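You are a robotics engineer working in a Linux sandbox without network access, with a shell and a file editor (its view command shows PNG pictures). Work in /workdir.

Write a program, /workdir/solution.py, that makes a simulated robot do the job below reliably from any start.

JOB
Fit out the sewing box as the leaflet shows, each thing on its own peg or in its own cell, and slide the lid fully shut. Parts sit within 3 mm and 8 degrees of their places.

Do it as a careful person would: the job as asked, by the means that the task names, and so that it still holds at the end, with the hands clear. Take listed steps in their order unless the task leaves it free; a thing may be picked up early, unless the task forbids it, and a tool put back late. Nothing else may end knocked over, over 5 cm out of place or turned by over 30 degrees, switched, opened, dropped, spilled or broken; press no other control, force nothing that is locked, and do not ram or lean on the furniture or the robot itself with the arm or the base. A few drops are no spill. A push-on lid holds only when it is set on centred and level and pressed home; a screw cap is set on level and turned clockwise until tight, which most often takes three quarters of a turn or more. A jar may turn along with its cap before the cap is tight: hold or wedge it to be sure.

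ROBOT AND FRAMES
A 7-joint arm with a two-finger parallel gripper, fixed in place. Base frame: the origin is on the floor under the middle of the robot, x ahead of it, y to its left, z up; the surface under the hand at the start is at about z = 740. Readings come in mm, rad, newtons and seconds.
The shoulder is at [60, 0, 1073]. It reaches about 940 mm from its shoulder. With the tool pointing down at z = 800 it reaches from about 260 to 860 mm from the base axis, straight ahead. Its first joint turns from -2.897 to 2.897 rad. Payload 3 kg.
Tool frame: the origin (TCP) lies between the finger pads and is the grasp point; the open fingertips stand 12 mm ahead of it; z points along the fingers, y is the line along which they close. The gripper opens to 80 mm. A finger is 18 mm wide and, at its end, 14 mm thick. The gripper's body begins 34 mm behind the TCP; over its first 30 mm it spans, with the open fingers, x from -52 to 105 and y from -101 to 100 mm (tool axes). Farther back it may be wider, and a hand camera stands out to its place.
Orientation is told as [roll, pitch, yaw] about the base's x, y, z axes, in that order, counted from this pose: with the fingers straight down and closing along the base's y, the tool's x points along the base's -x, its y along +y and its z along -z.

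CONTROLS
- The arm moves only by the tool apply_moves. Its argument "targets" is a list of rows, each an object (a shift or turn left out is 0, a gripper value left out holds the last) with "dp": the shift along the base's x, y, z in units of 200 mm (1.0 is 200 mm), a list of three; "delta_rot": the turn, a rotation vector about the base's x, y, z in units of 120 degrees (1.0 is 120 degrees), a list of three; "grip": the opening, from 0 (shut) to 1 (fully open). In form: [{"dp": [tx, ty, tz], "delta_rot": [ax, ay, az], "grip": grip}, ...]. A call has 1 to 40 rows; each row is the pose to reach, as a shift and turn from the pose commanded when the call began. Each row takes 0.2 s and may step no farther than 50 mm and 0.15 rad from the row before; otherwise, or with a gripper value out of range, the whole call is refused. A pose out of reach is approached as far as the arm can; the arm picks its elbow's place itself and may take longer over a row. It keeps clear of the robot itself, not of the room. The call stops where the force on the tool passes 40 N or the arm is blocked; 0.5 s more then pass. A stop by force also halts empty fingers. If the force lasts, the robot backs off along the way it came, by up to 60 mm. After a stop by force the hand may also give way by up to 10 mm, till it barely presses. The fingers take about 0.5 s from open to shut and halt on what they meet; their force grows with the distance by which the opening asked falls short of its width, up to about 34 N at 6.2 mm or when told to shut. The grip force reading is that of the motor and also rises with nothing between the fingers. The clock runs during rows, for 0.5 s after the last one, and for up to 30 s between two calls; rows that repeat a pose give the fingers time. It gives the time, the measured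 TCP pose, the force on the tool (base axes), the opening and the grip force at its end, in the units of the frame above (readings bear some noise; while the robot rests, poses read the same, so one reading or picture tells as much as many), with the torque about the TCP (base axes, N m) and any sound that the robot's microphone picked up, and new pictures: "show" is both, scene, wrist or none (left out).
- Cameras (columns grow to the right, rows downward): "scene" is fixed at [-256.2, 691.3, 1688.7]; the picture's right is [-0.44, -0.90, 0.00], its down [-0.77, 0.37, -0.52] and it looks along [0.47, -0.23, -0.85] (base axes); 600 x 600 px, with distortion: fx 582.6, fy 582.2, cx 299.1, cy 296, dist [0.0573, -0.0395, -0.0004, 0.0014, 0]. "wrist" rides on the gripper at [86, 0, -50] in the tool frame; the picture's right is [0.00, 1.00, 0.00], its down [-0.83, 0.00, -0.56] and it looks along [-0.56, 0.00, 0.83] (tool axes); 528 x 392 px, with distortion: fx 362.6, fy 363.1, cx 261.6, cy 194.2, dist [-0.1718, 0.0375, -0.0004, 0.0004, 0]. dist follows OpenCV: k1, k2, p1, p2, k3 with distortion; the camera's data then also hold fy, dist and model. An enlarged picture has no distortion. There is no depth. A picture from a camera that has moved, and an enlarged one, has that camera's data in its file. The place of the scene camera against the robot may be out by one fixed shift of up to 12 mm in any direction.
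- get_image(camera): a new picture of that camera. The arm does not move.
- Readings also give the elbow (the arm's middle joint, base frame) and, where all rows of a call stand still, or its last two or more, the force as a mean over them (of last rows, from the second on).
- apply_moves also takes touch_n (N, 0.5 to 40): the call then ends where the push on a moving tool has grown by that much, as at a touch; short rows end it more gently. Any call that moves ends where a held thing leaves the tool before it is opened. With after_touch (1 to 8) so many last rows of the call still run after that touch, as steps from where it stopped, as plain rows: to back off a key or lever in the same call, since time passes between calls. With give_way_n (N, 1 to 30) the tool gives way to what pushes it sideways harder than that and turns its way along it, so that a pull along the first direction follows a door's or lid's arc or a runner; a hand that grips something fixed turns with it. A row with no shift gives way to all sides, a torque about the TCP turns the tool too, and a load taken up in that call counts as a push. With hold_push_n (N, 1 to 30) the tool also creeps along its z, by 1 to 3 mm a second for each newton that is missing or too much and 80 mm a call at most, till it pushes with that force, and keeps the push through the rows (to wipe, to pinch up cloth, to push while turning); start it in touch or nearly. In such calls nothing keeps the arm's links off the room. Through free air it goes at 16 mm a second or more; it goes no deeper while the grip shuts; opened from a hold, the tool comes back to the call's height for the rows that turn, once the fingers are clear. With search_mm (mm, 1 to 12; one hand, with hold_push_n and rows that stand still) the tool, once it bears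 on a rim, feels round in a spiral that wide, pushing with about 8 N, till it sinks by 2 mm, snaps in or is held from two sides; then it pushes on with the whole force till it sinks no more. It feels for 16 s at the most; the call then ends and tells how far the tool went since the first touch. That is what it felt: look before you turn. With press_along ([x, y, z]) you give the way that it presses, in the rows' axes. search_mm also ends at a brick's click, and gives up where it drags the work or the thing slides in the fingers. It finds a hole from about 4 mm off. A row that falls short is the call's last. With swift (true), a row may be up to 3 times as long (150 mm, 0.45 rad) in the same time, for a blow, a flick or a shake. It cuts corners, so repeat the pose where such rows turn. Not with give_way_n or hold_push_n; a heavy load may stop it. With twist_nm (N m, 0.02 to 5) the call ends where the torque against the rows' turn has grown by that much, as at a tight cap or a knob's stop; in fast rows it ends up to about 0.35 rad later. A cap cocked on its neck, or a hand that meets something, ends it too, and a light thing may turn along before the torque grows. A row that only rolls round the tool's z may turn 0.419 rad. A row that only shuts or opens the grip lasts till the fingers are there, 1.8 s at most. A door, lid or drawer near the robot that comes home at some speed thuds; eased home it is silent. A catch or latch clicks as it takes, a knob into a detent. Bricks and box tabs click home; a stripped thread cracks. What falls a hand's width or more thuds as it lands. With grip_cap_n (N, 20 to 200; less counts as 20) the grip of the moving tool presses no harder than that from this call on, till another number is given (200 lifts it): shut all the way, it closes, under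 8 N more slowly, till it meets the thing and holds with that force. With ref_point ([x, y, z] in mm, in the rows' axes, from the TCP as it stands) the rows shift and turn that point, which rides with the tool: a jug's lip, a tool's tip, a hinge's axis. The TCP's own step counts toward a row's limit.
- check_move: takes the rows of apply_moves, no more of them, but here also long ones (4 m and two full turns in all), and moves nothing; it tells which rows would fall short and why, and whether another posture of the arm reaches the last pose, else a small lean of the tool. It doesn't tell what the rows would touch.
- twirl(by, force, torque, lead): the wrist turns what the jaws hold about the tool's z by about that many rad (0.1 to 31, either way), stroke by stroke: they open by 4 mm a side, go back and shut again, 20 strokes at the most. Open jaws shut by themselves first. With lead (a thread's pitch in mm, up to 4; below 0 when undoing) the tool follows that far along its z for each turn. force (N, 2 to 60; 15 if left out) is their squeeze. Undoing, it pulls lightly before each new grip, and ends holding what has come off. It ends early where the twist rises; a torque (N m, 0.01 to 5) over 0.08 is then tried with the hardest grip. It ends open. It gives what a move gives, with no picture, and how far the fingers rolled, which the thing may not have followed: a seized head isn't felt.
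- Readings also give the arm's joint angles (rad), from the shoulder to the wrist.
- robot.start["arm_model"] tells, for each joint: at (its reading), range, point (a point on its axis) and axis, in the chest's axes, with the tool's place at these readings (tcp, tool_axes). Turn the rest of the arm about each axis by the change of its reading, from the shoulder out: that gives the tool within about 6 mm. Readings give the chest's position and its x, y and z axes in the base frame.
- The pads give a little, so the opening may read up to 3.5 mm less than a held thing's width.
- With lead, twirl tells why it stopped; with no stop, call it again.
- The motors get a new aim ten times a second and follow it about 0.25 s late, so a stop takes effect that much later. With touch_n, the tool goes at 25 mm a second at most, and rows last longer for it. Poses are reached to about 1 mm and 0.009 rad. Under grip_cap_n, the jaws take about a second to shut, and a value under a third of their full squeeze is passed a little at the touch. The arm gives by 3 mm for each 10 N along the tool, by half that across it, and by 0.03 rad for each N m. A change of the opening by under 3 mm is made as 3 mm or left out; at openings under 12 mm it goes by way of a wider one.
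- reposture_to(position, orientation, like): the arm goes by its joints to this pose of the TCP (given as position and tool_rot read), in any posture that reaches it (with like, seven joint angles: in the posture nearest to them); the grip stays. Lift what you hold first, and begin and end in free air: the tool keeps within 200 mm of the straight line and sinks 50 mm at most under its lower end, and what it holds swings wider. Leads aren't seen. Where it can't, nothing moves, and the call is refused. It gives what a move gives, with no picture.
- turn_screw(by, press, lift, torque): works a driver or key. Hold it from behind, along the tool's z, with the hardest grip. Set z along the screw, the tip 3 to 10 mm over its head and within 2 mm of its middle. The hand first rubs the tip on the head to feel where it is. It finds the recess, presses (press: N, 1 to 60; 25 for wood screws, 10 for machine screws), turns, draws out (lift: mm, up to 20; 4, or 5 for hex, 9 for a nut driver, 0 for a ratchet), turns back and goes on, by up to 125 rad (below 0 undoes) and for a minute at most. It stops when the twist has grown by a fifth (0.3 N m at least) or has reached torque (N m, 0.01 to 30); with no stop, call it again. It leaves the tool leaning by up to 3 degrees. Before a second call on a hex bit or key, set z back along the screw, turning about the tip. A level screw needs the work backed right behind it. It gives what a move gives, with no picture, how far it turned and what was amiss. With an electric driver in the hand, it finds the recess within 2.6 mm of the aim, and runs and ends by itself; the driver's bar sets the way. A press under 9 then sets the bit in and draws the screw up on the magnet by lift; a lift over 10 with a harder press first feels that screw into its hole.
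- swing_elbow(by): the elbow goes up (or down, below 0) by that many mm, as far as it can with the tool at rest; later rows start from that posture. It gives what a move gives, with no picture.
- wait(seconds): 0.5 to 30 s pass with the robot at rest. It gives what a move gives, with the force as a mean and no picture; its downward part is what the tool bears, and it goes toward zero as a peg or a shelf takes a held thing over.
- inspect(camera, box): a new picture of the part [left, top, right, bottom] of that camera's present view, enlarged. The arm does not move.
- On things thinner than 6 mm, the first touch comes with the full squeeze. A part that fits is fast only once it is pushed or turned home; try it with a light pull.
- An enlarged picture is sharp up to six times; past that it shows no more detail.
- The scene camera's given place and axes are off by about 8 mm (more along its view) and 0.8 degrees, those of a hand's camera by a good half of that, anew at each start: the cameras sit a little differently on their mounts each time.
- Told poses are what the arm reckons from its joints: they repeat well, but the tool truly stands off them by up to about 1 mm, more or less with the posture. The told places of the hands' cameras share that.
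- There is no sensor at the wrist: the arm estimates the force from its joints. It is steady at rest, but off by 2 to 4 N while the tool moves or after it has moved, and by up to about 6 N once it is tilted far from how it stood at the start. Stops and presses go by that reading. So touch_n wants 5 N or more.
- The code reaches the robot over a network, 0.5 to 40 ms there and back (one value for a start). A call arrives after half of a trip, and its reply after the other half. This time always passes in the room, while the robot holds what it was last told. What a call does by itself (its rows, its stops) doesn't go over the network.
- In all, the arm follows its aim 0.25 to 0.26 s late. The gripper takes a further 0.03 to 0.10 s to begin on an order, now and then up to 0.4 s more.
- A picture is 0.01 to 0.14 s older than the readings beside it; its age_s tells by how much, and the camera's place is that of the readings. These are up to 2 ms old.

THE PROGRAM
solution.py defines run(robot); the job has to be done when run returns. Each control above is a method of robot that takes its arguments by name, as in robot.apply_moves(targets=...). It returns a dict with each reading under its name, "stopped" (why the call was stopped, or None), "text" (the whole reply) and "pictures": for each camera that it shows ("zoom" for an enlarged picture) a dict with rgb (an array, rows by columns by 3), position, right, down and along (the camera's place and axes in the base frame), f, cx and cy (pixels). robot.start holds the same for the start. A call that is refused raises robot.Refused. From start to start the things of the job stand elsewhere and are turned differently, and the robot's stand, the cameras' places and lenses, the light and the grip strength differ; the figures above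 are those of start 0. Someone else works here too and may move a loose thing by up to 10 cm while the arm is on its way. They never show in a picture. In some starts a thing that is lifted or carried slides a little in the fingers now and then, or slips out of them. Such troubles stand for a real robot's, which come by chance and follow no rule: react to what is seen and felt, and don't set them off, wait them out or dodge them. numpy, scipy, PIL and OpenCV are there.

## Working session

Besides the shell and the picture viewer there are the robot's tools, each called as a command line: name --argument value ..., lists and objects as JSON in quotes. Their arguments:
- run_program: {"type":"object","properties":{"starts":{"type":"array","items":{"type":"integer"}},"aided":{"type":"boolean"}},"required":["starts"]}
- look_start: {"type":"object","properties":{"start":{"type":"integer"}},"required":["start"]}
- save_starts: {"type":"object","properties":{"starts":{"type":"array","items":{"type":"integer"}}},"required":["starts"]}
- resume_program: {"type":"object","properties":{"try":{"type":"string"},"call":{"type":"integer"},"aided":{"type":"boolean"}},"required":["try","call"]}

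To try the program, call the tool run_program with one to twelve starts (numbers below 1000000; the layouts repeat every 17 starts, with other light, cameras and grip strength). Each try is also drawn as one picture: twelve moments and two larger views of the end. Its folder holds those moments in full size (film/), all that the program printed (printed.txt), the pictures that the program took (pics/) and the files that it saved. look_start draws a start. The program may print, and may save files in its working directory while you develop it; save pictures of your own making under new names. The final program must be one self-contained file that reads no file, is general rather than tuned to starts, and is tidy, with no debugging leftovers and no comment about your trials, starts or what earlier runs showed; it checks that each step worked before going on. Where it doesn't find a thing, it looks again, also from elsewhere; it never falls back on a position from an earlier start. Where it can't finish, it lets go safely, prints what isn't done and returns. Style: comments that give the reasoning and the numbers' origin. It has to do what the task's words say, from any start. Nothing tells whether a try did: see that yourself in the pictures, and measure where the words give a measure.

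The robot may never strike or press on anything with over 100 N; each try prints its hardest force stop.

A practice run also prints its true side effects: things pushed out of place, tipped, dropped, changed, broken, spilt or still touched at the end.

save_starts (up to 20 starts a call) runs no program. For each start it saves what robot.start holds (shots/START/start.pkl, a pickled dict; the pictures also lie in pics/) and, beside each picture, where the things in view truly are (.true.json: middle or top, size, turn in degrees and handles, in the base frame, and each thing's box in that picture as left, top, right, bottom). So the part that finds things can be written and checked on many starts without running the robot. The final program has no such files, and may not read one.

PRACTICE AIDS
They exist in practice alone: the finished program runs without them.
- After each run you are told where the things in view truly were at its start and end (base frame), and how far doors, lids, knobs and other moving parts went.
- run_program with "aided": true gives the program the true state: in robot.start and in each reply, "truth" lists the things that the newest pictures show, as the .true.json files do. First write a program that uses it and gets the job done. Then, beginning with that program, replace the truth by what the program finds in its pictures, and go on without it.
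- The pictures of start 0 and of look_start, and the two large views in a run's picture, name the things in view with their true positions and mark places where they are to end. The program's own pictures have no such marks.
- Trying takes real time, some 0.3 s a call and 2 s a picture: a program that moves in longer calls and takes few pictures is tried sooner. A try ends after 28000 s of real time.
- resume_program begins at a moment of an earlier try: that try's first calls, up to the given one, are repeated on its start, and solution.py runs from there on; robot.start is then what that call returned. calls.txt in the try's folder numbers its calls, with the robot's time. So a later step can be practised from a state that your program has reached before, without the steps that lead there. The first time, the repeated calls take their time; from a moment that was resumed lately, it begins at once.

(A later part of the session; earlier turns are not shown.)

View /workdir/v/a.png

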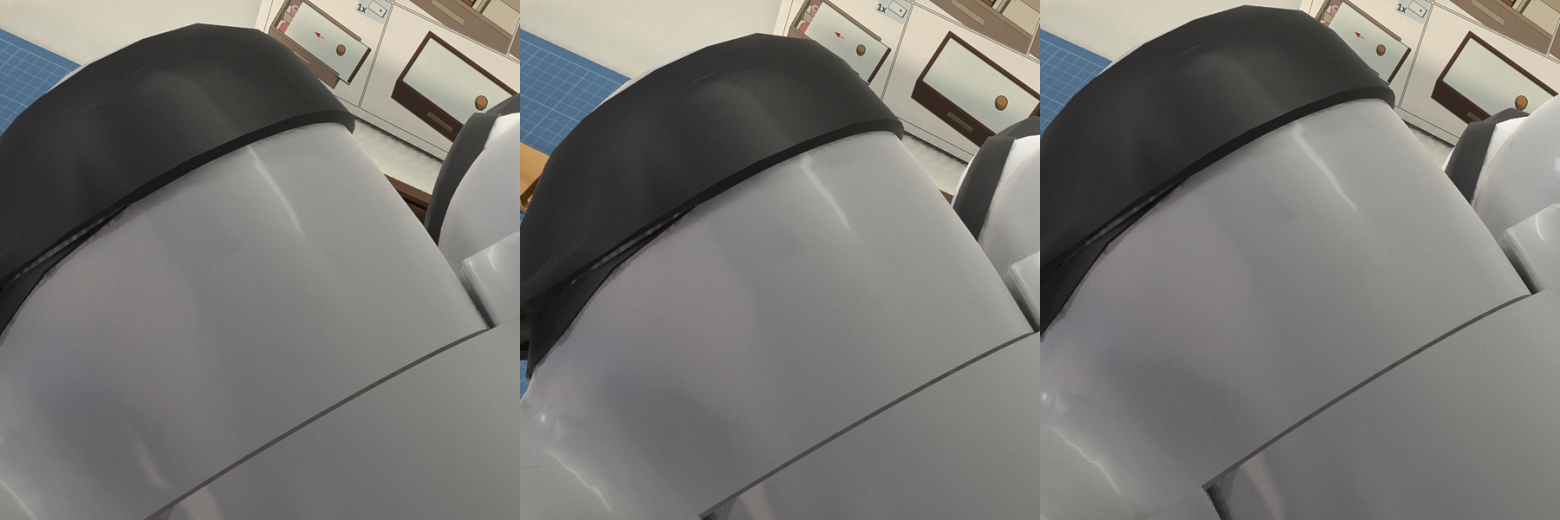

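```bash
cd /workdir && wc -l src/*.py && cat build.py && cat src/a_head.py src/e_arm.py
```

```text
    88 src/a_head.py
   283 src/b_shapes.py
   323 src/c_vision.py
   377 src/d_things.py
   217 src/e_arm.py
   334 src/f_bench.py
   570 src/g_job.py
  2192 total
import sys,glob
s=''.join(open(f).read() for f in sorted(glob.glob('/workdir/src/*.py')))
if len(sys.argv)>1:
    s+='\n_ONLY = %s\n'%(sys.argv[2] if len(sys.argv)>2 else None)+open('/workdir/dev/trace.py').read()
    for f in sys.argv[3:]: s+=open(f).read()
compile(s,'solution.py','exec'); open('/workdir/solution.py','w').write(s); print(len(s.split('\n')),'lines')
"""Fit out the sewing box as its leaflet shows and slide the lid shut.

Every thing is known by its shape.  The wrist camera is first calibrated on
the box; then each part is found by colour and outline, taken, measured again
in the fingers, and set in.  A part that lies on its side or too far out is
first stood up on a free spot of the board.  After each step a new picture has
to show the part in its place, or the step is done again.

Lengths are in mm and poses are 4 x 4 matrices.  Sizes are those of the kit's
parts, measured in enlarged pictures.
"""
import contextlib
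import itertools
from functools import cached_property, lru_cache

import cv2
import numpy as np
from numpy.linalg import inv, norm
from scipy.spatial.transform import Rotation

X, Y, Z = np.eye(3)
DOWN = np.diag([-1.0, 1, -1, 1])        # the tool's axes when its orientation reads zero
TIP = 12.0                              # the fingertips stand so far ahead of the TCP
RANDOM = np.random.default_rng(0)


# ---------------------------------------------------------------- geometry

def shift(x=0.0, y=0.0, z=0.0):
    pose = np.eye(4)
    pose[:3, 3] = x, y, z
    return pose


def turn(axis, degrees):
    pose = np.eye(4)
    pose[:3, :3] = Rotation.from_rotvec(np.radians(degrees) * axis).as_matrix()
    return pose


def frame(x_axis, y_axis, z_axis, origin):
    """A pose from its axes, which are squared up as they may be rounded."""
    pose = shift(*origin)
    pose[:3, :3] = Rotation.from_matrix(np.c_[x_axis, y_axis, z_axis]).as_matrix()
    return pose


def carry(pose, points):
    return np.asarray(points, float) @ pose[:3, :3].T + pose[:3, 3]


def nudge(pose, step, about):
    """The pose shifted by step[:3] and turned by step[3:] (rad) about a point."""
    move = np.eye(4)
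    move[:3, :3] = Rotation.from_rotvec(step[3:]).as_matrix()
    move[:3, 3] = about + step[:3] - move[:3, :3] @ about
    return move @ pose


def unit(v):
    v = np.asarray(v, float)
    return v / (norm(v, axis=-1, keepdims=True) + 1e-12)


def rotvec(start, end):
    return Rotation.from_matrix(end[:3, :3] @ start[:3, :3].T).as_rotvec()


def angle(a, b):
    return np.degrees(np.arccos(np.clip(unit(a) @ unit(b), -1, 1)))


def heading(v):
    return np.degrees(np.arctan2(v[1], v[0]))


def wrap(degrees):
    return (degrees + 180) % 360 - 180


def ramp(values, zero, one):
    return np.clip((values - zero) / (one - zero), 0, 1)


def grid(*axes):
    return np.stack(np.meshgrid(*axes, indexing="ij"), -1).reshape(-1, len(axes))


# --------------------------------------------------------------------- arm

SHOULDER = np.array([60.0, 0.0, 1073.0])
OPEN = 80.0


def twist(poses):
    """The tool's turn about the upright (degrees), its lean left aside."""
    r = poses[..., :3, :3] @ DOWN[:3, :3]
    return np.degrees(np.arctan2(r[..., 1, 0] - r[..., 0, 1], r[..., 0, 0] + r[..., 1, 1]))


def bearing(points):
    return np.degrees(np.arctan2(points[..., 1], points[..., 0] - SHOULDER[0]))


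def spin(poses):
    """How far the last joint is from the middle of its range, which spans 164 degrees each way."""
    return wrap(twist(poses) - bearing(poses[..., :3, 3]) - 45)


def strain(poses):
    """A cost for how awkward each tool pose is; infinite where it is out of reach.

    By the arm's model the wrist's centre lies 207 mm behind the TCP and 88 mm
    toward the shoulder, and the elbow keeps it 205 to 719 mm from the shoulder.
    """
    ahead = poses[..., :3, 2]
    wrist = poses[..., :3, 3] - 207 * ahead - SHOULDER
    reach = norm(wrist - 88 * unit(wrist - (wrist * ahead).sum(-1, keepdims=True) * ahead), axis=-1)
    tilt, turned = np.degrees(np.arccos(np.clip(-ahead[..., 2], -1, 1))), abs(spin(poses))
    roll = np.degrees(np.arcsin(np.clip(poses[..., 2, 1], -1, 1)))
    cost = ((tilt / 25) ** 2 + (roll / 12) ** 2
            + 4 * (ramp(reach, 665, 710) + ramp(reach, 275, 220) + ramp(turned, 110, 150)))
    return np.where((reach > 710) | (reach < 220) | (turned > 150) | (tilt > 58), np.inf, cost)


def route(start, end, stride):
    """Poses on the straight way to end, at most stride mm and 0.13 rad apart.
    The hand turns that way round which keeps the last joint in its range."""
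    leans = [rotvec(turn(Z, twist(pose)) @ DOWN, pose) for pose in (start, end)]
    count = int(norm(end[:3, 3] - start[:3, 3]) / stride) + 1
    while True:
        poses = [start]
        for t in np.arange(1, count + 1) / count:
            point = (1 - t) * start[:3, 3] + t * end[:3, 3]
            upright = turn(Z, bearing(point) + 45 + (1 - t) * spin(start) + t * spin(end)) @ DOWN
            poses.append(nudge(upright, np.r_[point, (1 - t) * leans[0] + t * leans[1]], np.zeros(3)))
        sharpest = max(norm(rotvec(a, b)) for a, b in itertools.pairwise(poses))
        if sharpest <= 0.13:
            return poses[1:]
        count = int(count * sharpest / 0.125) + 1


def raised(pose, z):
    """The pose lifted to at least that height."""
    return shift(z=max(0.0, z - pose[2, 3])) @ pose


@lru_cache(maxsize=100)
def hand_points(opening, fine):
    """Points on the hand in the tool frame, and the extra room that each should get.
    Without fine only the corners are given."""
    def between(low, high, step):
        return np.linspace(low, high, int((high - low) / step) + 2 if fine else 2)

    # A finger by its z: half width, inner and outer face.  It is straight for
    # 18 mm from the tip and then bends outward to its mount.
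    zs, halves, inners, outers = np.array([(-34, 11, 11, 26), (-22, 9, 10, 25), (-4, 9, 0, 15), (TIP, 9, 0, 14.3)]).T
    points = []
    for z in np.unique(np.r_[zs, between(zs[0], TIP, 2.5)]):
        half, inner, outer = (np.interp(z, zs, values) for values in (halves, inners, outers))
        xs, ys = between(-half, half, 3), between(inner, outer, 3)
        points += [(x, s * (opening / 2 + y), z) for x, y in grid(xs, ys) for s in (-1, 1)
                   if z == TIP or abs(x) == half or y == outer]
    fingers = len(points)
    # Body, the block at its back, the camera, and the wrist above them.
    for xs, ys, zs in (((-20, 20), (-101, 101), (-50, -35)), ((-32, 32), (-103, 103), (-100, -55)),
                       ((-52, -28), (-18, 18), (-75, -45)), ((70, 100), (-22, 22), (-69, -47)),
                       ((70, 110), (-22, 22), (-100, -66)), ((-55, 55), (-55, 55), (-280, -100))):
        block = grid(between(*xs, 12), between(*ys, 12), between(*zs, 25))
        points += [p for p in block if p[0] in xs or p[1] in ys or p[2] == zs[1]]
    return np.array(points), 3.0 * (np.arange(len(points)) >= fingers)


def clearance(things, tools, opening, fine=True, most=10.0):
    """The least room, up to most, between the hand and the things at each tool pose."""
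    points, extra = hand_points(round(opening), fine)
    spots = points @ tools[:, :3, :3].transpose(0, 2, 1) + tools[:, None, :3, 3]
    return np.minimum((distance(things, spots, most + 3) - extra).min(1), most)


class Dropped(Exception):
    """The held thing has left the fingers."""


class Arm:
    """Moves by absolute tool poses, in the frame in which the wrist camera's place is told."""

    def __init__(self, robot):
        self.robot = robot
        camera_says = told_pose(robot.start["pictures"]["wrist"]) @ inv(MOUNT)
        self.offset = camera_says[:3, 3] - robot.start["position"]
        self.read(robot.start)
        self.aim = self.pose
        self.load = 0.0     # the opening read as the held thing was gripped; 0 with empty fingers

    def read(self, reply):
        self.pose = shift(*(reply["position"] + self.offset))
        self.pose[:3, :3] = Rotation.from_euler("xyz", reply["tool_rot"]).as_matrix() @ DOWN[:3, :3]
        self.opening, self.force = reply["gripper_width"], np.array(reply["ft_force"])

    def rows(self, poses):
        return [{"dp": list((pose[:3, 3] - self.aim[:3, 3]) / 200),
                 "delta_rot": list(rotvec(self.aim, pose) / np.radians(120))} for pose in poses]

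    def follow(self, poses, opening=None, **options):
        """Go through the poses; tells whether the last one was reached without a stop."""
        while poses:
            # A row tells its turn from where the call began, so keep that under half a turn.
            count = next((i for i, p in enumerate(poses[:40]) if norm(rotvec(self.aim, p)) > 2.8), 40)
            leg, poses = poses[:count], poses[count:]
            grip = {} if opening is None else {"grip": min(opening / OPEN, 1.0)}
            reply = self.robot.apply_moves(targets=[row | grip for row in self.rows(leg)], **options)
            self.read(reply)
            if self.load and self.opening < max(0.8, self.load / 2):
                self.aim = self.pose
                raise Dropped
            miss = np.r_[self.pose[:3, 3] - leg[-1][:3, 3], rotvec(leg[-1], self.pose)]
            if reply["stopped"] or norm(miss[:3]) > 2.5 or norm(miss[3:]) > 0.025:
                self.aim = self.pose
                return False
            # The next rows count from the pose commanded, which the readings only
            # scatter round: follow them slowly.
            self.aim = nudge(leg[-1], 0.25 * miss, leg[-1][:3, 3])
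        return True

    def go(self, pose, stride=20):
        return self.follow(route(self.aim, pose, stride))

    def feel(self, pose, slow=15, touch=7):
        """Go there unless something is touched; the last slow mm at 10 mm/s,
        since the arm runs on for a quarter of a second after a touch."""
        way = self.aim[:3, 3] - pose[:3, 3]
        near = shift(*(unit(way) * slow)) @ pose
        poses = route(self.aim, near, 5) + route(near, pose, 2) if norm(way) > slow else route(self.aim, pose, 2)
        return self.follow(poses, touch_n=touch)

    def rise(self, mm):
        """Straight up, gently at first."""
        start = shift(z=min(mm, 12)) @ self.aim
        return self.follow(route(self.aim, start, 5) + route(start, shift(z=mm) @ self.aim, 20))

    def grip(self, opening):
        self.load = 0.0
        self.read(self.robot.apply_moves(targets=[{"grip": min(opening / OPEN, 1.0)}]))


# ---------------------------------------------------------------- planning

class Options:
    """One end of a transfer: what each grip costs at each pose that the thing may have
    there.  The costs start too low and are worked out only where they may matter."""

    def __init__(self, grips, poses, costs, obstacles, play, shunned=(), rolls=(0,)):
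        """With rolls, the pads may also stand askew by so many degrees: closing, they tip the thing."""
        self.grips, self.obstacles, self.play = grips, obstacles, play
        square = np.array(poses) @ np.array([grip.pose for grip in grips])[:, None]
        self.tools = np.hstack([square @ shift(z=TIP - 3) @ turn(X, roll) @ shift(z=3 - TIP) for roll in rolls])
        askew = np.outer([grip.width for grip in grips], np.repeat(np.abs(rolls), len(poses))) / 50
        self.plain = strain(self.tools) + np.resize(costs, askew.shape[1]) + askew
        for tool in shunned:
            apart = abs(self.tools - tool)
            self.plain += 4 * ((apart[..., :3, :3].max((2, 3)) < 0.2) & (apart[..., :3, 3].max(2) < 15))
        self.costs, self.room = self.plain.copy(), np.zeros(self.plain.shape)
        self.least = self.costs.min(1)
        self.checks = np.zeros(self.plain.shape, int)

    def prefer(self, tool):
        """Charge for turning the hand away from this pose."""
        self.plain += abs(spin(self.tools) - spin(tool)) / 15
        self.costs = self.plain.copy()

    def improve(self, g):
        """Check the best pose for this grip one step further; False if nothing is left to check."""
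        best = self.costs[g].argmin()
        if self.checks[g, best] == 2:
            return False
        fine = bool(self.checks[g, best])
        cheapest = np.argsort(self.costs[g])[:50]
        some = [best] if fine else cheapest[(self.checks[g, cheapest] == 0) & np.isfinite(self.costs[g, cheapest])]
        room = clearance(self.obstacles, self.tools[g, some], self.grips[g].width + self.play, fine)
        crowding = np.where(room > 0.4, 12 / np.clip(room, 0.4, 8) - 1.5, np.inf)
        self.room[g, some], self.costs[g, some] = room, self.plain[g, some] + crowding
        self.checks[g, some] += 1
        self.least[g] = self.costs[g].min()
        return True


class Plan:
    """The cheapest grip that suits all ends; for each end the index of the thing's
    pose, the tool's pose and the room round the hand.  Its cost is infinite if none does."""

    def __init__(self, *ends):
        grips = ends[0].grips
        own = np.array([grip.cost for grip in grips])
        while True:
            totals = own + sum(end.least for end in ends)
            g = totals.argmin()
            if np.isinf(totals[g]) or not any(end.improve(g) for end in ends):
                break
        self.cost, self.grip = totals[g], grips[g]
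        self.picks = [end.costs[g].argmin() for end in ends]
        self.tools = [end.tools[g, i] for end, i in zip(ends, self.picks)]
        self.rooms = [end.room[g, i] for end, i in zip(ends, self.picks)]
```

```bash
cd /workdir && cat src/f_bench.py
```

```text
# ------------------------------------------------------------------- bench

class Stuck(Exception):
    """The job can't go on; the text tells why."""


def aimed(point, yaw, pitch, far):
    """The tool pose that puts a point in the middle of the wrist picture, so far away."""
    return shift(*point) @ turn(Z, yaw) @ turn(Y, pitch) @ DOWN @ shift(*-carry(MOUNT, far * Z))


def best_of(found):
    return max(found, key=lambda pair: pair[0])


class Bench:
    """What is known of the table and the things on it, and the ways to look and move there."""

    def __init__(self, robot, box, lid, others):
        self.robot, self.arm, self.camera, self.scene = robot, Arm(robot), Camera(), Camera()
        self.box, self.lid, self.parts = box, lid, [box, lid, *others]
        self.board = None
        self.ground, self.leaflet, self.clutter = [], [], []
        self.held, self.hold = None, None       # the part in the fingers and its pose in the tool frame

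    def known(self, *but):
        """The parts that stand somewhere known; one in the fingers doesn't count."""
        return [part for part in self.parts if part.pose is not None and part not in (self.held, *but)]

    def things(self, *but):
        return self.known(*but) + self.leaflet + self.clutter

    def obstacles(self, *but):
        return self.ground + self.things(*but)

    def cover(self, *but):
        """All that may hide something; the lid is milky enough to count."""
        return self.known(*but) + self.leaflet + [self.held] * (self.held not in (None, *but))

    def in_box(self, points, margin=0):
        """Which points are in, over or within the margin of the box."""
        return (abs(carry(inv(self.box.pose), points)[..., :2]) - margin < (118, 75.5)).all(-1)

    def on_table(self, points):
        """Which points lie where a part may be: on the table, within 16 cm of the board."""
        x, y, _ = carry(inv(self.board), points).T
        return (abs(x) < BOARD_HALF[0] + 160) & (y > -BOARD_HALF[1] - 50) & (y < BOARD_HALF[1] + 160)

    # ---- moving

    def has_room(self, tools, mm, fine=False):
        """At which tool poses the open hand and its load have so much room."""
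        obstacles = self.obstacles()
        room = clearance(obstacles, tools, OPEN, fine, mm)
        if self.held:
            load = np.array([carry(tool @ self.hold, self.held.shape.skin) for tool in tools])
            room = np.minimum(room, distance(obstacles, load, mm).min(1))
        return room >= mm

    def travel(self, goal, opening=None):
        """Up, across and down to a pose, as low as leaves 12 mm of room."""
        arm = self.arm
        for high in max(arm.aim[2, 3], goal[2, 3]) + np.arange(0, 400, 20):
            start, end = raised(arm.aim, high), raised(goal, high)
            tools = np.array(route(start, end, 15))
            if self.has_room(tools, 12).all() and self.has_room(tools, 12, fine=True).all():
                break
        stride, poses = 30 if self.held else 45, []
        for a, b in itertools.pairwise([arm.aim, start, end, goal]):
            if not np.allclose(a, b):
                # The arm lags behind: a repeated row keeps it from cutting the corner.
                poses += route(a, b, stride) + [b]
        return arm.follow(poses, opening)

    # ---- looking

    def snap(self):
        view = View(self.robot.get_image(camera="wrist")["pictures"]["wrist"], self.camera, self.arm.opening)
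        if self.held:
            self.held.pose = view.tool @ self.hold
        return view

    def view_from(self, goal):
        self.travel(goal, None if self.held else OPEN)
        return self.snap()

    def overview(self, point, yaw, pitch, far):
        """A view from high above, with less pitch where the arm couldn't reach so far."""
        goals = np.array([aimed(point, yaw, less, far) for less in np.arange(pitch, -30, -3)])
        return self.view_from(goals[np.maximum(strain(goals), 6).argmin()])

    def survey(self, swing=0):
        """Two rows of four views that overlap and cover the board and 15 cm round it."""
        yaw = heading(self.board[:3, 1]) + swing
        spots = [(x, -80, 30, 340) for x in (345, 115, -115, -345)]
        spots += [(x, 170, 25, 370) for x in (-345, -115, 115, 345)]
        return [self.overview(carry(self.board, (x, y, 5)), yaw, pitch, far) for x, y, pitch, far in spots]

    def look_at(self, points, far, cover, count=2):
        """Views of these points from different sides, chosen to hide little of them."""
        centre, views = points.mean(0), []
        goals = np.array([aimed(centre, yaw, pitch, far * factor) for yaw, pitch, factor
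                          in grid(np.arange(0, 360, 20), (-20, -5, 10, 25), (1, 1.4))])
        eyes = (goals @ MOUNT)[:, :3, 3]
        costs = strain(goals) + 6 * (norm(eyes - centre, axis=1) / far - 1)
        costs[~self.has_room(goals, 20)] = np.inf
        for thing in cover:
            if norm(thing.middle - centre) < thing.shape.radius + 100:
                back = inv(thing.pose)
                costs += [15 * thing.shape.hides(carry(back, points), carry(back, eye)).mean() for eye in eyes]
        # Long edges tell nothing along their length, so the views have to differ across a thing.
        extent = np.cov(points.T, bias=True) + 80 * np.eye(3)
        sights = unit((eyes - centre) @ np.linalg.cholesky(inv(extent)))
        while len(views) < count and np.isfinite(costs.min()):
            best = (costs + abs(spin(goals) - spin(self.arm.aim)) / 60).argmin()
            views.append(self.view_from(goals[best]))
            costs += 12 * ramp(sights @ sights[best], np.cos(0.8), np.cos(0.25))
        return views

    def look_at_part(self, part):
        points = carry(part.pose, part.kind.core[:16])
        return self.look_at(points, 145 + 0.9 * part.shape.radius, self.cover(part))

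    def find(self, part, views, near=None, radius=np.inf, wanted=1):
        """Where in the views this part may be, as (likeness, pose), best first."""
        others, cover, top = self.things(part), self.cover(part), self.board[2, 3] + BOARD_HEIGHT

        def allowed(points, inside=False):
            close = True if near is None else norm((points - near)[:, :2], axis=1) < radius
            right_side = True if part in (self.box, self.lid) else self.in_box(points) == inside
            return close & right_side & self.on_table(points) & (distance(others, points, 1) > 0)

        found = search(part.kind, views, [top - 3], allowed, cover, wanted)
        if near is not None and part is self.lid:
            found += search(part.kind, views, [top + SILL + 4], allowed, cover)
        elif near is not None and part is not self.box and self.in_box(near, 40):
            # In the box it may lie on the floor, on the block or on top of a peg.
            levels = top + FLOOR + np.array([0, 14, 28])
            found += search(part.kind, views, levels, lambda points: allowed(points, True), cover)
        return distinct(part.kind, found)

    def fit(self, part, views):
        """The part's likeness and pose in the views, if it is about where it is thought to be."""
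        cover, spread = self.cover(part), spread_of(1.5, min(4, 90 / part.shape.radius))
        return best_variant(part.kind, refine(part.shape, part.pose, views, spread, cover), views, cover)

    def guesses(self, part):
        """Places where the part may be, from ever wider searches."""
        if part.pose is not None:
            last = np.r_[part.middle[:2], self.board[2, 3]]
            yield part.pose
            yield from [pose for _, pose in self.find(part, self.look_at(last[None], 300, []), last)[:2]]
        for swing in (90, 0):
            yield from [pose for _, pose in self.find(part, self.survey(swing))[:3]]
            if part is not self.box:
                views = self.look_at(self.box.middle[None], 230 + swing / 2, [], 3)
                yield from [pose for _, pose in self.find(part, views, self.box.middle, 140)[:2]]

    def locate(self, part):
        """Measure a part from close by, after searching for it if need be.
        Gives the views that show it; none if it isn't found."""
        for guess in self.guesses(part):
            part.pose = guess
            views, expected = self.look_at_part(part), part.middle
            if part is not self.box and self.in_box(expected):
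                self.track(self.box, views)
            found = [self.fit(part, views)]
            if found[0][0] < 0.6:
                found += self.find(part, views, expected, 25 + 0.3 * part.shape.radius)
            if best_of(found)[0] < LIKELY:
                found += self.find(part, views, expected)
            score, pose = best_of(found)
            if score > LIKELY and norm(carry(pose, part.shape.middle) - expected) > 25:
                part.pose = pose
                views = self.look_at_part(part)
                score, pose = self.fit(part, views)
            if score > LIKELY:
                part.pose = pose
                return views
        part.pose = None
        return []

    def find_tab(self, tape, views):
        """Turn the tape measure's pose so that x points to its metal tab; False if that doesn't
        show.  The tab is a gap in the yellow of the case, in views that face it."""
        tab, spins = grid([25.7, 27], [-2.2, 0, 2.2], [6.5, 9, 11.5]), stances((X, 0, 360, 180))
        votes, seen = np.zeros((2, len(spins)))

        def tally(views):
            for view, (i, spun) in itertools.product(views, enumerate(spins)):
                pose = tape.pose @ spun
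                eye = carry(inv(pose), view.eye)
                if abs(heading(eye - tab[0])) < 50:
                    points = carry(pose, tab[tape.shape.hides(tab, 2 * tab[0] - eye, 1)])
                    pixels = view.project(points[view.sees(points, self.cover())])
                    votes[i] += (1 - 2 / 255 * sample(view.mask("yellow"), pixels)).sum()
                    seen[i] += len(pixels)

        def face(i):
            flank = carry(tape.pose @ spins[i], [(18.2, -17.5, 4), (25.2, 0, 4), (18.2, 17.5, 4)])
            tally(self.look_at(flank, 160, self.cover(), 1))

        tally(views)
        for i in (0, 60, 120, 30, 90, 150, *range(15, 180, 30)):
            if votes.max() < 4 and seen[i] < 4:
                face(i)
        face(votes.argmax())
        tape.pose = tape.pose @ spins[np.convolve(np.tile(votes, 3), np.ones(3), "same")[180:360].argmax()]
        return votes.max() >= 4

    def track(self, part, views):
        """Follow the box, the block or the holder: they are light and get shoved a little.
        Tells whether the views show it near where it was."""
        cover = self.cover(part)
        poses = [refine(part.shape, part.pose, views, spread_of((mm, mm, 0.4), (0.02, 0.02, mm / 3)), cover)
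                 for mm in (1.2, 3)]
        score, pose = best_of((likeness(part.kind, pose, views, cover) * handicap, pose)
                              for pose, handicap in zip(poses, (1, 0.9)))
        # Rightly placed, the box has a likeness of about 0.6; the block is half hidden.
        seen = score > (SURE if part is self.box else 0.2)
        if seen:
            self.move(part, pose)
        return seen

    def move(self, base, pose):
        """Note a new pose of a base; what is in the box has gone along."""
        change = pose @ inv(base.pose)
        for part in self.known(base) if base is self.box else []:
            if self.in_box(part.middle):
                part.pose = change @ part.pose
        base.pose = pose

    def relocate(self, base):
        """Measure a base anew, wherever it is now."""
        before = base.pose
        found = self.locate(base)
        after, base.pose = base.pose, before
        if not found:
            raise Stuck(f"the {base.kind.name} is no longer in sight")
        self.move(base, min((after @ same for same in base.kind.alike), key=lambda p: norm(rotvec(before, p))))

    def follow_bases(self, bases, views):
        for base in bases:
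            if not self.track(base, views):
                self.relocate(base)

    def watch_box(self):
        """An enlarged view of the box from the fixed camera."""
        whole = View(self.robot.start["pictures"]["scene"], self.scene)
        middle, half = whole.project(self.box.middle) - MARGIN, 190 * whole.scale(self.box.middle)
        corners = np.clip(np.r_[middle - half, middle + half], 0, whole.rgb.shape[0] - 2 * MARGIN)
        reply = self.robot.inspect(camera="scene", box=[int(c) for c in corners])
        return View(reply["pictures"]["zoom"], self.scene)

    def box_shift(self, before):
        """How far the box has gone since an earlier watch, by matching its wood and what is in it.
        The fixed camera is off by a centimetre or two, but that doesn't change."""
        after = self.watch_box()
        points = carry(self.box.pose, grid(np.arange(-135, 136, 4), np.arange(-92, 93, 4), [DIVIDER_HEIGHT]))
        tones = sample(before.tones, before.project(points))
        warm = np.maximum.reduce([before.mask(colour) for colour in ("brown", "wood", "red", "yellow")])
        keep = sample(cv2.dilate(warm, np.ones((5, 5))), before.project(points)) > 128

        def unlike(way):
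            moved = sample(after.tones, after.project(points[keep] + way))
            return np.minimum(norm(moved - tones[keep], axis=1), 3).sum()

        rough = min(grid(*[np.arange(-100, 101, 4)] * 2, [0]), key=unlike)
        way = min(rough + grid(*[np.arange(-3, 4)] * 2, [0]), key=unlike)
        return norm(way) if unlike(way) < 0.8 * unlike(np.zeros(3)) else 0.0

    # ---- taking stock

    def rough_board(self):
        """The board as the fixed camera shows it, good to about 3 cm."""
        picture = self.robot.start["pictures"]["scene"]
        for yaw in (0, 40, -80):
            if yaw:     # the arm may have hidden it
                self.arm.go(shift(*SHOULDER) @ turn(Z, yaw) @ shift(*-SHOULDER) @ self.arm.aim)
                picture = self.robot.get_image(camera="scene")["pictures"]["scene"]
            self.scene.balance([picture])
            board = find_board([View(picture, self.scene)], TABLE + BOARD_HEIGHT)
            if board is not None:
                return board
        raise Stuck("the blue board is not in sight")

    def find_box(self, views):
        """Find the box, and on it calibrate the wrist camera."""
        top = self.board[2, 3] + BOARD_HEIGHT
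        rough = [guess for view in views for guess in propose(BOX, BOX.usual, view, top, self.on_table, ())]
        for _, pose, _ in sorted(rough, key=lambda guess: -guess[0])[:3]:
            middle = carry(pose, BOX.shape.middle)
            around = [self.overview(middle, bearing(middle) + yaw, pitch, 290)
                      for yaw, pitch in ((-75, 5), (-40, 35), (0, -10), (45, 30), (90, 0), (130, 25))]
            # Views with the box off their middle keep its heading apart from the camera's roll.
            around += [view for view in views if view.sees(carry(pose, BOX.shape.edges[:, :3])).mean() > 0.4]
            fits = []
            for start in (pose, pose @ half_turn(Z)):       # only the low sill tells its ends apart
                self.camera.error = np.eye(4)
                fitted = calibrate(self.camera, BOX.shape, calibrate(self.camera, BOX.shape, start, around), around)
                fits.append((likeness(BOX, fitted, around), (fitted, self.camera.error)))
            score, (pose, self.camera.error) = best_of(fits)
            # A good camera gives 0.67 here, and half of that with the ends mistaken.
            if score > 0.37:
                self.camera.clarity = min(1.0, score / 0.67) ** 1.3
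                return pose
        raise Stuck("the sewing box is not in sight")

    def take_stock(self):
        """Find everything before anything is moved, so that the hand can keep clear of it."""
        self.board = self.rough_board()
        views = self.survey()
        self.camera.balance([{"rgb": view.rgb} for view in views])
        self.box.pose = self.find_box(views)
        self.board = find_board(views, self.box.pose[2, 3])
        if self.board is None:
            raise Stuck("the blue board is not in sight")
        table = Shape(1).solid((-900, 900), (-600, 600), (-200, 0))
        self.ground = [Thing(board_shape(), self.board), Thing(table, self.board)]
        self.leaflet, self.clutter = find_leaflet(views[4:], self.board), find_clutter(views, self.board)
        # Big things first: they hide the small ones.
        kinds = sorted({part.kind for part in self.parts[1:]},
                       key=lambda kind: (kind is not RACK, -kind.shape.radius, kind.name))
        sure = [self.box]
        for kind in kinds:
            parts = [part for part in self.parts if part.kind is kind]
            for part, (score, pose) in zip(parts, self.find(parts[0], views, wanted=len(parts))):
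                part.pose = pose
                sure += [part] * bool(score > SURE)
        for part in self.parts:
            if part not in sure:
                self.locate(part)
```

```bash
cd /workdir && sed -n 1,300p src/g_job.py
```

```text
# --------------------------------------------------------------------- job

class Place:
    """A seat on the last of some bases: the box, the block in the box, or the holder.

    Where the fingers don't fit beside a part, it is let go up to drop mm above
    its seat; guided tells that a peg or groove then leads it down.
    """

    def __init__(self, bases, seat, drop=0, guided=True):
        self.bases, self.seat, self.drop, self.guided = bases, seat, drop, guided

    @property
    def pose(self):
        return self.bases[-1].pose @ self.seat


class Fitting(Part):
    """A part that has a place of its own."""

    def __init__(self, kind, *place):
        super().__init__(kind)
        self.place = Place(*place)

    @property
    def home(self):
        return self.place.pose

    def errors(self):
        """How far it is from its place: mm and degrees, infinite if that isn't known."""
        if self.pose is None or self.place.bases[-1].pose is None:
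            return np.inf, np.inf
        home, poses = self.home, [self.pose @ same for same in self.kind.alike]
        if self.kind.is_round:
            degrees = min(angle(pose[:3, 2], home[:3, 2]) for pose in poses)
        else:
            degrees = np.degrees(min(norm(rotvec(home, pose)) for pose in poses))
        return norm(self.middle - carry(home, self.shape.middle)), degrees

    def is_home(self):
        """Within the task's 3 mm and 8 degrees, less a little for the measuring."""
        mm, degrees = self.errors()
        return mm < 2.5 and degrees < 7

    def settle(self):
        """Once home it rests level on its seat: keep only the measured shift and heading.
        Of the poses that look alike the nearest counts, so the block's pins keep their order."""
        home = self.home
        off = min((inv(home) @ self.pose @ same for same in self.kind.alike), key=lambda p: -np.trace(p))
        self.pose = home @ shift(*off[:2, 3]) @ turn(Z, heading(off[:3, 0]))


def leaflet_steps(box):
    """The parts in the leaflet's order, each with its place as the leaflet shows it.
    A divider's x points away from the tall wall at one of its ends."""
    block = Fitting(BLOCK, [box], shift(0, CELL_Y, FLOOR), 22, False)
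    return [
        Fitting(LONG, [box], shift(0, LONG_Y, FLOOR)),
        *(Fitting(SHORT, [box], shift(x, CELL_Y, FLOOR) @ turn(Z, 90)) for x in (-SHORT_X, SHORT_X)),
        *(Fitting(reel, [box], shift(x, PEG_Y, FLOOR), 23.5) for reel, x in zip(REELS, PEG_XS)),
        Fitting(THIMBLE, [box], shift(POST_X, PEG_Y, POST_SEAT), 10),
        block,
        *(Fitting(BOBBIN, [box, block], shift(*pin, BLOCK_TOP), 9.5) for pin in PINS),
        Fitting(TAPE, [box], shift(CELL_X, CELL_Y, FLOOR), 22, False),
        Fitting(CUSHION, [box], shift(-CELL_X, CELL_Y, FLOOR), 30, False),
    ]


class Job:
    def __init__(self, robot):
        self.box, self.lid, self.rack = Part(BOX), Part(LID), Part(RACK)
        self.steps = leaflet_steps(self.box)
        self.bench = Bench(robot, self.box, self.lid, [self.rack, *self.steps])
        self.arm = self.bench.arm
        self.width = 0.0            # of the held part between the pads
        self.bias = np.eye(4)       # by which the picture misplaces the held part
        self.failed = []            # tool poses at which taking the present part has failed
        self.parked = set()         # the parts that have been set on a free spot
        self.lid_lift = 1.4         # of the lid's nose over the sill: the mouth is 6 mm high, the lid 3

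    # ---- planning

    def takes(self, part):
        """The options for taking the part from where it is; the pads need 3 mm of play each."""
        pose, kind = part.pose, part.kind
        if len(kind.alike) >= len(SPINS) and abs(pose[2, 2]) < 0.998:
            # Spin a leaning round thing in thought so that one of the grips closes level.
            pose = pose @ turn(Z, heading(pose[2, :2]))
        # The pads need not stand square to a small lying thing: closing, they swing it round.
        swings = np.array([0, -15, 15] if part.can_roll and part.shape.radius < 20 else [0])
        poses = [nudge(pose, np.r_[0, 0, 0, 0, 0, np.radians(swing)], part.middle) @ same
                 for swing in swings for same in kind.alike]
        costs, rolls = np.repeat(abs(swings) / 3, len(kind.alike)), (0,) if kind is LID else (0, -8, 8, -16, 16)
        return Options(kind.grips, poses, costs, self.bench.obstacles(part), 6, self.failed, rolls)

    def gives(self, part, place, grips, count):
        """The options for letting the part go at count heights over a seat; the pads open by 2 mm each."""
        drops = np.r_[np.linspace(0, place.drop, count if place.drop else 1), place.drop + np.r_[0.7, 1.5, 3]]
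        poses = [shift(z=drop + 0.3) @ place.pose @ same for drop in drops for same in part.kind.alike]
        costs = drops * (0.15 if place.guided else 0.5) + 6 * np.maximum(drops - place.drop, 0)
        return Options(grips, poses, np.repeat(costs, len(part.kind.alike)), self.bench.obstacles(part), 4)

    def parks(self, part, grips, tilt):
        """The options for setting the part down on a free spot of the board, upright (tilt 0)
        or lying (90).  The camera leaves the hand no quarter turn close to the board, so a round
        part may be let go leaning, by up to half the angle at which it would topple."""
        bench, shape = self.bench, part.shape
        spots = carry(bench.board, grid(np.arange(-330, 331, 15), np.arange(-150, 151, 15), [BOARD_HEIGHT]))
        awkward = abs(norm((spots - SHOULDER)[:, :2], axis=1) - 540) / 12
        rests = [(turn(X, -tilt), 0)] + [(turn(X, tilt), 6)] * bool(tilt)
        if part.kind.is_round:
            leans = np.arange(0, heading([shape.middle[2], shape.solids[:, 3].max()]) / 2 + 1, 15)
            rests = [(turn(Y, side * (tilt + lean)), lean / 10) for lean in leans for side in (-1, 1)]
        poses, costs = [], []
        for (rest, cost), spun in itertools.product(rests, SPINS):
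            rest = part.kind.grounded(rest)
            rest = spun @ shift(*-carry(rest, shape.middle)[:2]) @ rest
            if not poses or not part.kind.is_round:
                points = spots[:, None] + carry(rest, shape.skin[:14])
                room = distance(bench.things(part), points, 70).min(1)
                inward = (BOARD_HALF - abs(carry(inv(bench.board), points)[..., :2])).min((1, 2))
                scores = np.where((room > 6) & (inward > 5), room + np.minimum(inward, 50) - awkward, -np.inf)
            poses.append(shift(*spots[scores.argmax()] + 0.3 * Z) @ rest)
            costs.append(cost if np.isfinite(scores.max()) else np.inf)
        return Options(grips, poses, costs, bench.obstacles(part), 8)

    def slots(self, part):
        """The places in which a divider may stand on end in the holder's free slots."""
        on_end = shift(z=SLOT_FLOOR + part.shape.solids[:, 3].max()) @ turn(Z, 90) @ turn(Y, 90)
        others = self.bench.known(part, self.rack)
        return [Place([self.rack], shift(x) @ on_end @ shift(z=-DIVIDER_HEIGHT / 2) @ twin)
                for x in SLOT_XS for twin in (np.eye(4), *part.kind.twins)
                if self.rack.pose is not None and distance(others, carry(self.rack.pose, [(x, 0, 20)]), 8) == 8]

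    def plan_aside(self, part, takes):
        """A plan to stand the part on a free spot, and the place if it needs one for that.
        Upside down, or lying in a tight spot, it may have to be laid down first.  A flat divider
        offers only its long edges, and held so it can only be stood on end, in the holder."""
        grips = part.kind.grips
        upright, lying = (Plan(takes, self.parks(part, grips, tilt)) for tilt in (0, 90))
        choices = [(upright.cost, upright, None), (lying.cost + (100 if part in self.parked else 12), lying, None)]
        if np.isinf(upright.cost) and part.kind in (LONG, SHORT):
            for slot in self.slots(part):
                plan = Plan(takes, self.gives(part, slot, grips, 1))
                choices.append((plan.cost, plan, slot))
        return min(choices, key=lambda choice: choice[0])[1:]

    def choose(self, part):
        """A plan for the part's next move, and the place where that ends (None for a free spot)."""
        takes, gives = self.takes(part), self.gives(part, part.place, part.kind.grips, 9)
        direct, ideal = Plan(takes, gives), Plan(gives)
        # Setting it down on the way is a second move, worth it only for a much better plan.
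        if direct.cost > ideal.cost + 9:
            aside, place = self.plan_aside(part, takes)
            if aside.cost + ideal.cost < direct.cost:
                return aside, place
        return direct, part.place

    # ---- handling

    def grasp(self, part, plan, views):
        """Grip the part; False if it has moved since the views or isn't held as planned."""
        arm, bench, width = self.arm, self.bench, plan.grip.width
        relative = inv(part.pose) @ plan.tools[0]
        opening = width + 6 + 2 * np.clip(plan.rooms[0] - 3, 0, 4)
        if bench.travel(shift(z=50) @ plan.tools[0], opening):
            view, cover = bench.snap(), bench.cover(part)
            pose = refine(part.shape, part.pose, [view] + views, spread_of(0.5, 15 / part.shape.radius), cover)
            in_sight = view.sees(carry(pose, part.kind.core), cover).mean() > 0.5
            if in_sight and likeness(part.kind, pose, [view], cover) < 0.2:
                return False
            tool = pose @ relative
            arm.go(shift(z=45) @ tool)
            if arm.feel(tool) or norm(arm.pose[:3, 3] - tool[:3, 3]) < 1.5:
                arm.grip(0)
                # The pads give, so the opening reads up to 3.5 mm under the width.
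                if max(1, width - 4.5) < arm.opening < width + 2:
                    planned = inv(plan.grip.pose)
                    bench.held, bench.hold = part, inv(arm.pose) @ tool @ planned
                    bench.hold[1, 3] = planned[1, 3]        # the pads have centred it
                    self.width, self.bias, arm.load = width, np.eye(4), arm.opening
                    return True
                arm.grip(opening)
            arm.rise(50)
        self.failed.append(plan.tools[0])
        return False

    def let_go(self, opening):
        bench = self.bench
        bench.held.pose, bench.held = self.arm.pose @ bench.hold, None
        self.arm.grip(opening)
        self.arm.rise(50)

    @contextlib.contextmanager
    def carrying(self):
        """A part that slips out on the way is looked for under where the hand then was."""
        try:
            yield
        except Dropped:
            self.let_go(0)

    def transfer(self, part, views, plan, place):
        if self.grasp(part, plan, views):
            with self.carrying():
                self.arm.rise(45)
                if place:
                    self.set_in(part, place, plan.tools[-1])
                else:
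                    self.set_down(part, plan)

    def measure_hold(self, view):
        """See how the part sits in the fingers.  One view tells distance poorly, so the
        part is taken to slide only as gravity pulls it, and to pivot between the pads.
        The greater changes are tried while there is doubt, and have to fit clearly better."""
        bench, fits = self.bench, []
        part, axes, pads = bench.held, view.tool[:3, :3], carry(view.tool, (0, 0, TIP - 5))
        along, sag = np.c_[np.cross(axes[:, 1], Z), axes[:, 1], Z], 2 if part is self.lid else 0.5
        for mm, pivot, handicap in ((0.6, 0, 1), (4, 0, 0.8), *((2, p, 0.7) for p in (-8, 8, -16, 16, -24, 24))):
            if pivot and best_of(fits)[0] > SURE:
                break
            start = nudge(part.pose @ self.bias, np.r_[0, 0, 0, np.radians(pivot) * axes[:, 1]], pads)
            degrees = mm * min(1.7, 120 / part.shape.radius)
            spread = spread_of((0.3, 0.3, mm), (sag, degrees, 0.5), along, axes, part.middle - pads)
            pose = refine(part.shape, start, [view], spread)
            fits.append((handicap * likeness(part.kind, pose, [view]), pose @ inv(self.bias)))
        score, pose = best_of(fits)
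        if score > 0.15:
            part.pose, bench.hold = pose, inv(view.tool) @ pose
        return score

    def carry_to(self, tool):
        """Take the held part there and measure it in the fingers; gives the view."""
        self.bench.travel(tool)
        view = self.bench.snap()
        self.measure_hold(view)
        return view

    def aim_at(self, part, place, tool):
        """Hold the part over its place until one picture from there has measured both.
        Gives the plan for letting it go, or None."""
        bench, doubtful = self.bench, list(place.bases)
        for _ in range(4):
            foot = carry(tool @ bench.hold, part.shape.skin)[:, 2].min()
            view = self.carry_to(shift(z=self.box.pose[2, 3] + RIM + 13 - foot) @ tool)
            lost = [base for base in place.bases if not bench.track(base, [view]) and base in doubtful]
            for base in lost:
                doubtful.remove(base)
                bench.relocate(base)
            gives = self.gives(part, place, [Grip(inv(bench.hold), self.width)], 30)
            gives.prefer(tool)
            plan = Plan(gives)
            if np.isinf(plan.cost):
                break
            tool = plan.tools[0]
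            if not lost and norm((tool - view.tool)[:2, 3]) < 10 and norm(rotvec(view.tool, tool)) < 0.3:
                return plan
        return None

    def lower_divider(self, part, goal):
        """A divider has 0.5 mm of play at each end.  So it is dipped in at the tall wall
        first, laid against that wall, and only then levelled and led down into its ribs."""
        arm, home = self.arm, part.home
        end, dip = part.shape.solids[:, 0].min(), 2 * (part.kind is LONG)
        way = []
        for x, z, degrees in ((2, 60, dip), (2, 40, dip), (-1, 40, dip), (-1, 37, dip / 3), (-0.5, 30, 0)):
            change = shift(end + x, 0, z) @ turn(Y, -degrees) @ shift(-end)
            way += route(way[-1] if way else arm.aim, home @ change @ inv(home) @ goal, 2.5 if z < 60 else 10)
        # The bevels need some push to guide it; it is down when it meets the floor.
        if arm.follow(way, touch_n=12):
            arm.feel(shift(z=-2) @ goal, touch=12)
        return arm.pose[2, 3] < goal[2, 3] + 8

    def set_in(self, part, place, tool):
        """Aim the held part by a picture and lower it by feel.  If it strikes something twice,
        it is tried a little to each side; a divider has no room for that."""
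        arm, in_grooves = self.arm, part.kind in (LONG, SHORT) and place is part.place
        for aside in [(0, 0)] * 2 + [(0, 1.2), (0, -1.2), (1.2, 0), (-1.2, 0)] * (not in_grooves):
            plan = self.aim_at(part, place, tool)
            if plan is None:
                break
            tool = plan.tools[0]
            goal = shift(*aside) @ tool
            arm.go(raised(goal, arm.aim[2, 3]))
            if (self.lower_divider(part, goal) if in_grooves
                    else arm.feel(goal, 25) or arm.pose[2, 3] < goal[2, 3] + 1.5):
                self.let_go(self.width + 4 + 2 * np.clip(plan.rooms[0] - 3, 0, 3))
                part.pose = place.pose
                return
        self.set_down(part)

    def set_down(self, part, plan=None):
        """Set the held part on a free spot, to be taken again from there."""
        arm, bench = self.arm, self.bench
        for tilt in (0, 90):
            if plan is None or np.isinf(plan.cost):
                plan = Plan(self.parks(part, [Grip(inv(bench.hold), self.width)], tilt))
        if np.isinf(plan.cost):
            raise Stuck(f"there is no way to set the {part.kind.name} down")
        planned = plan.tools[-1]
        goal = planned @ inv(plan.grip.pose)
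```

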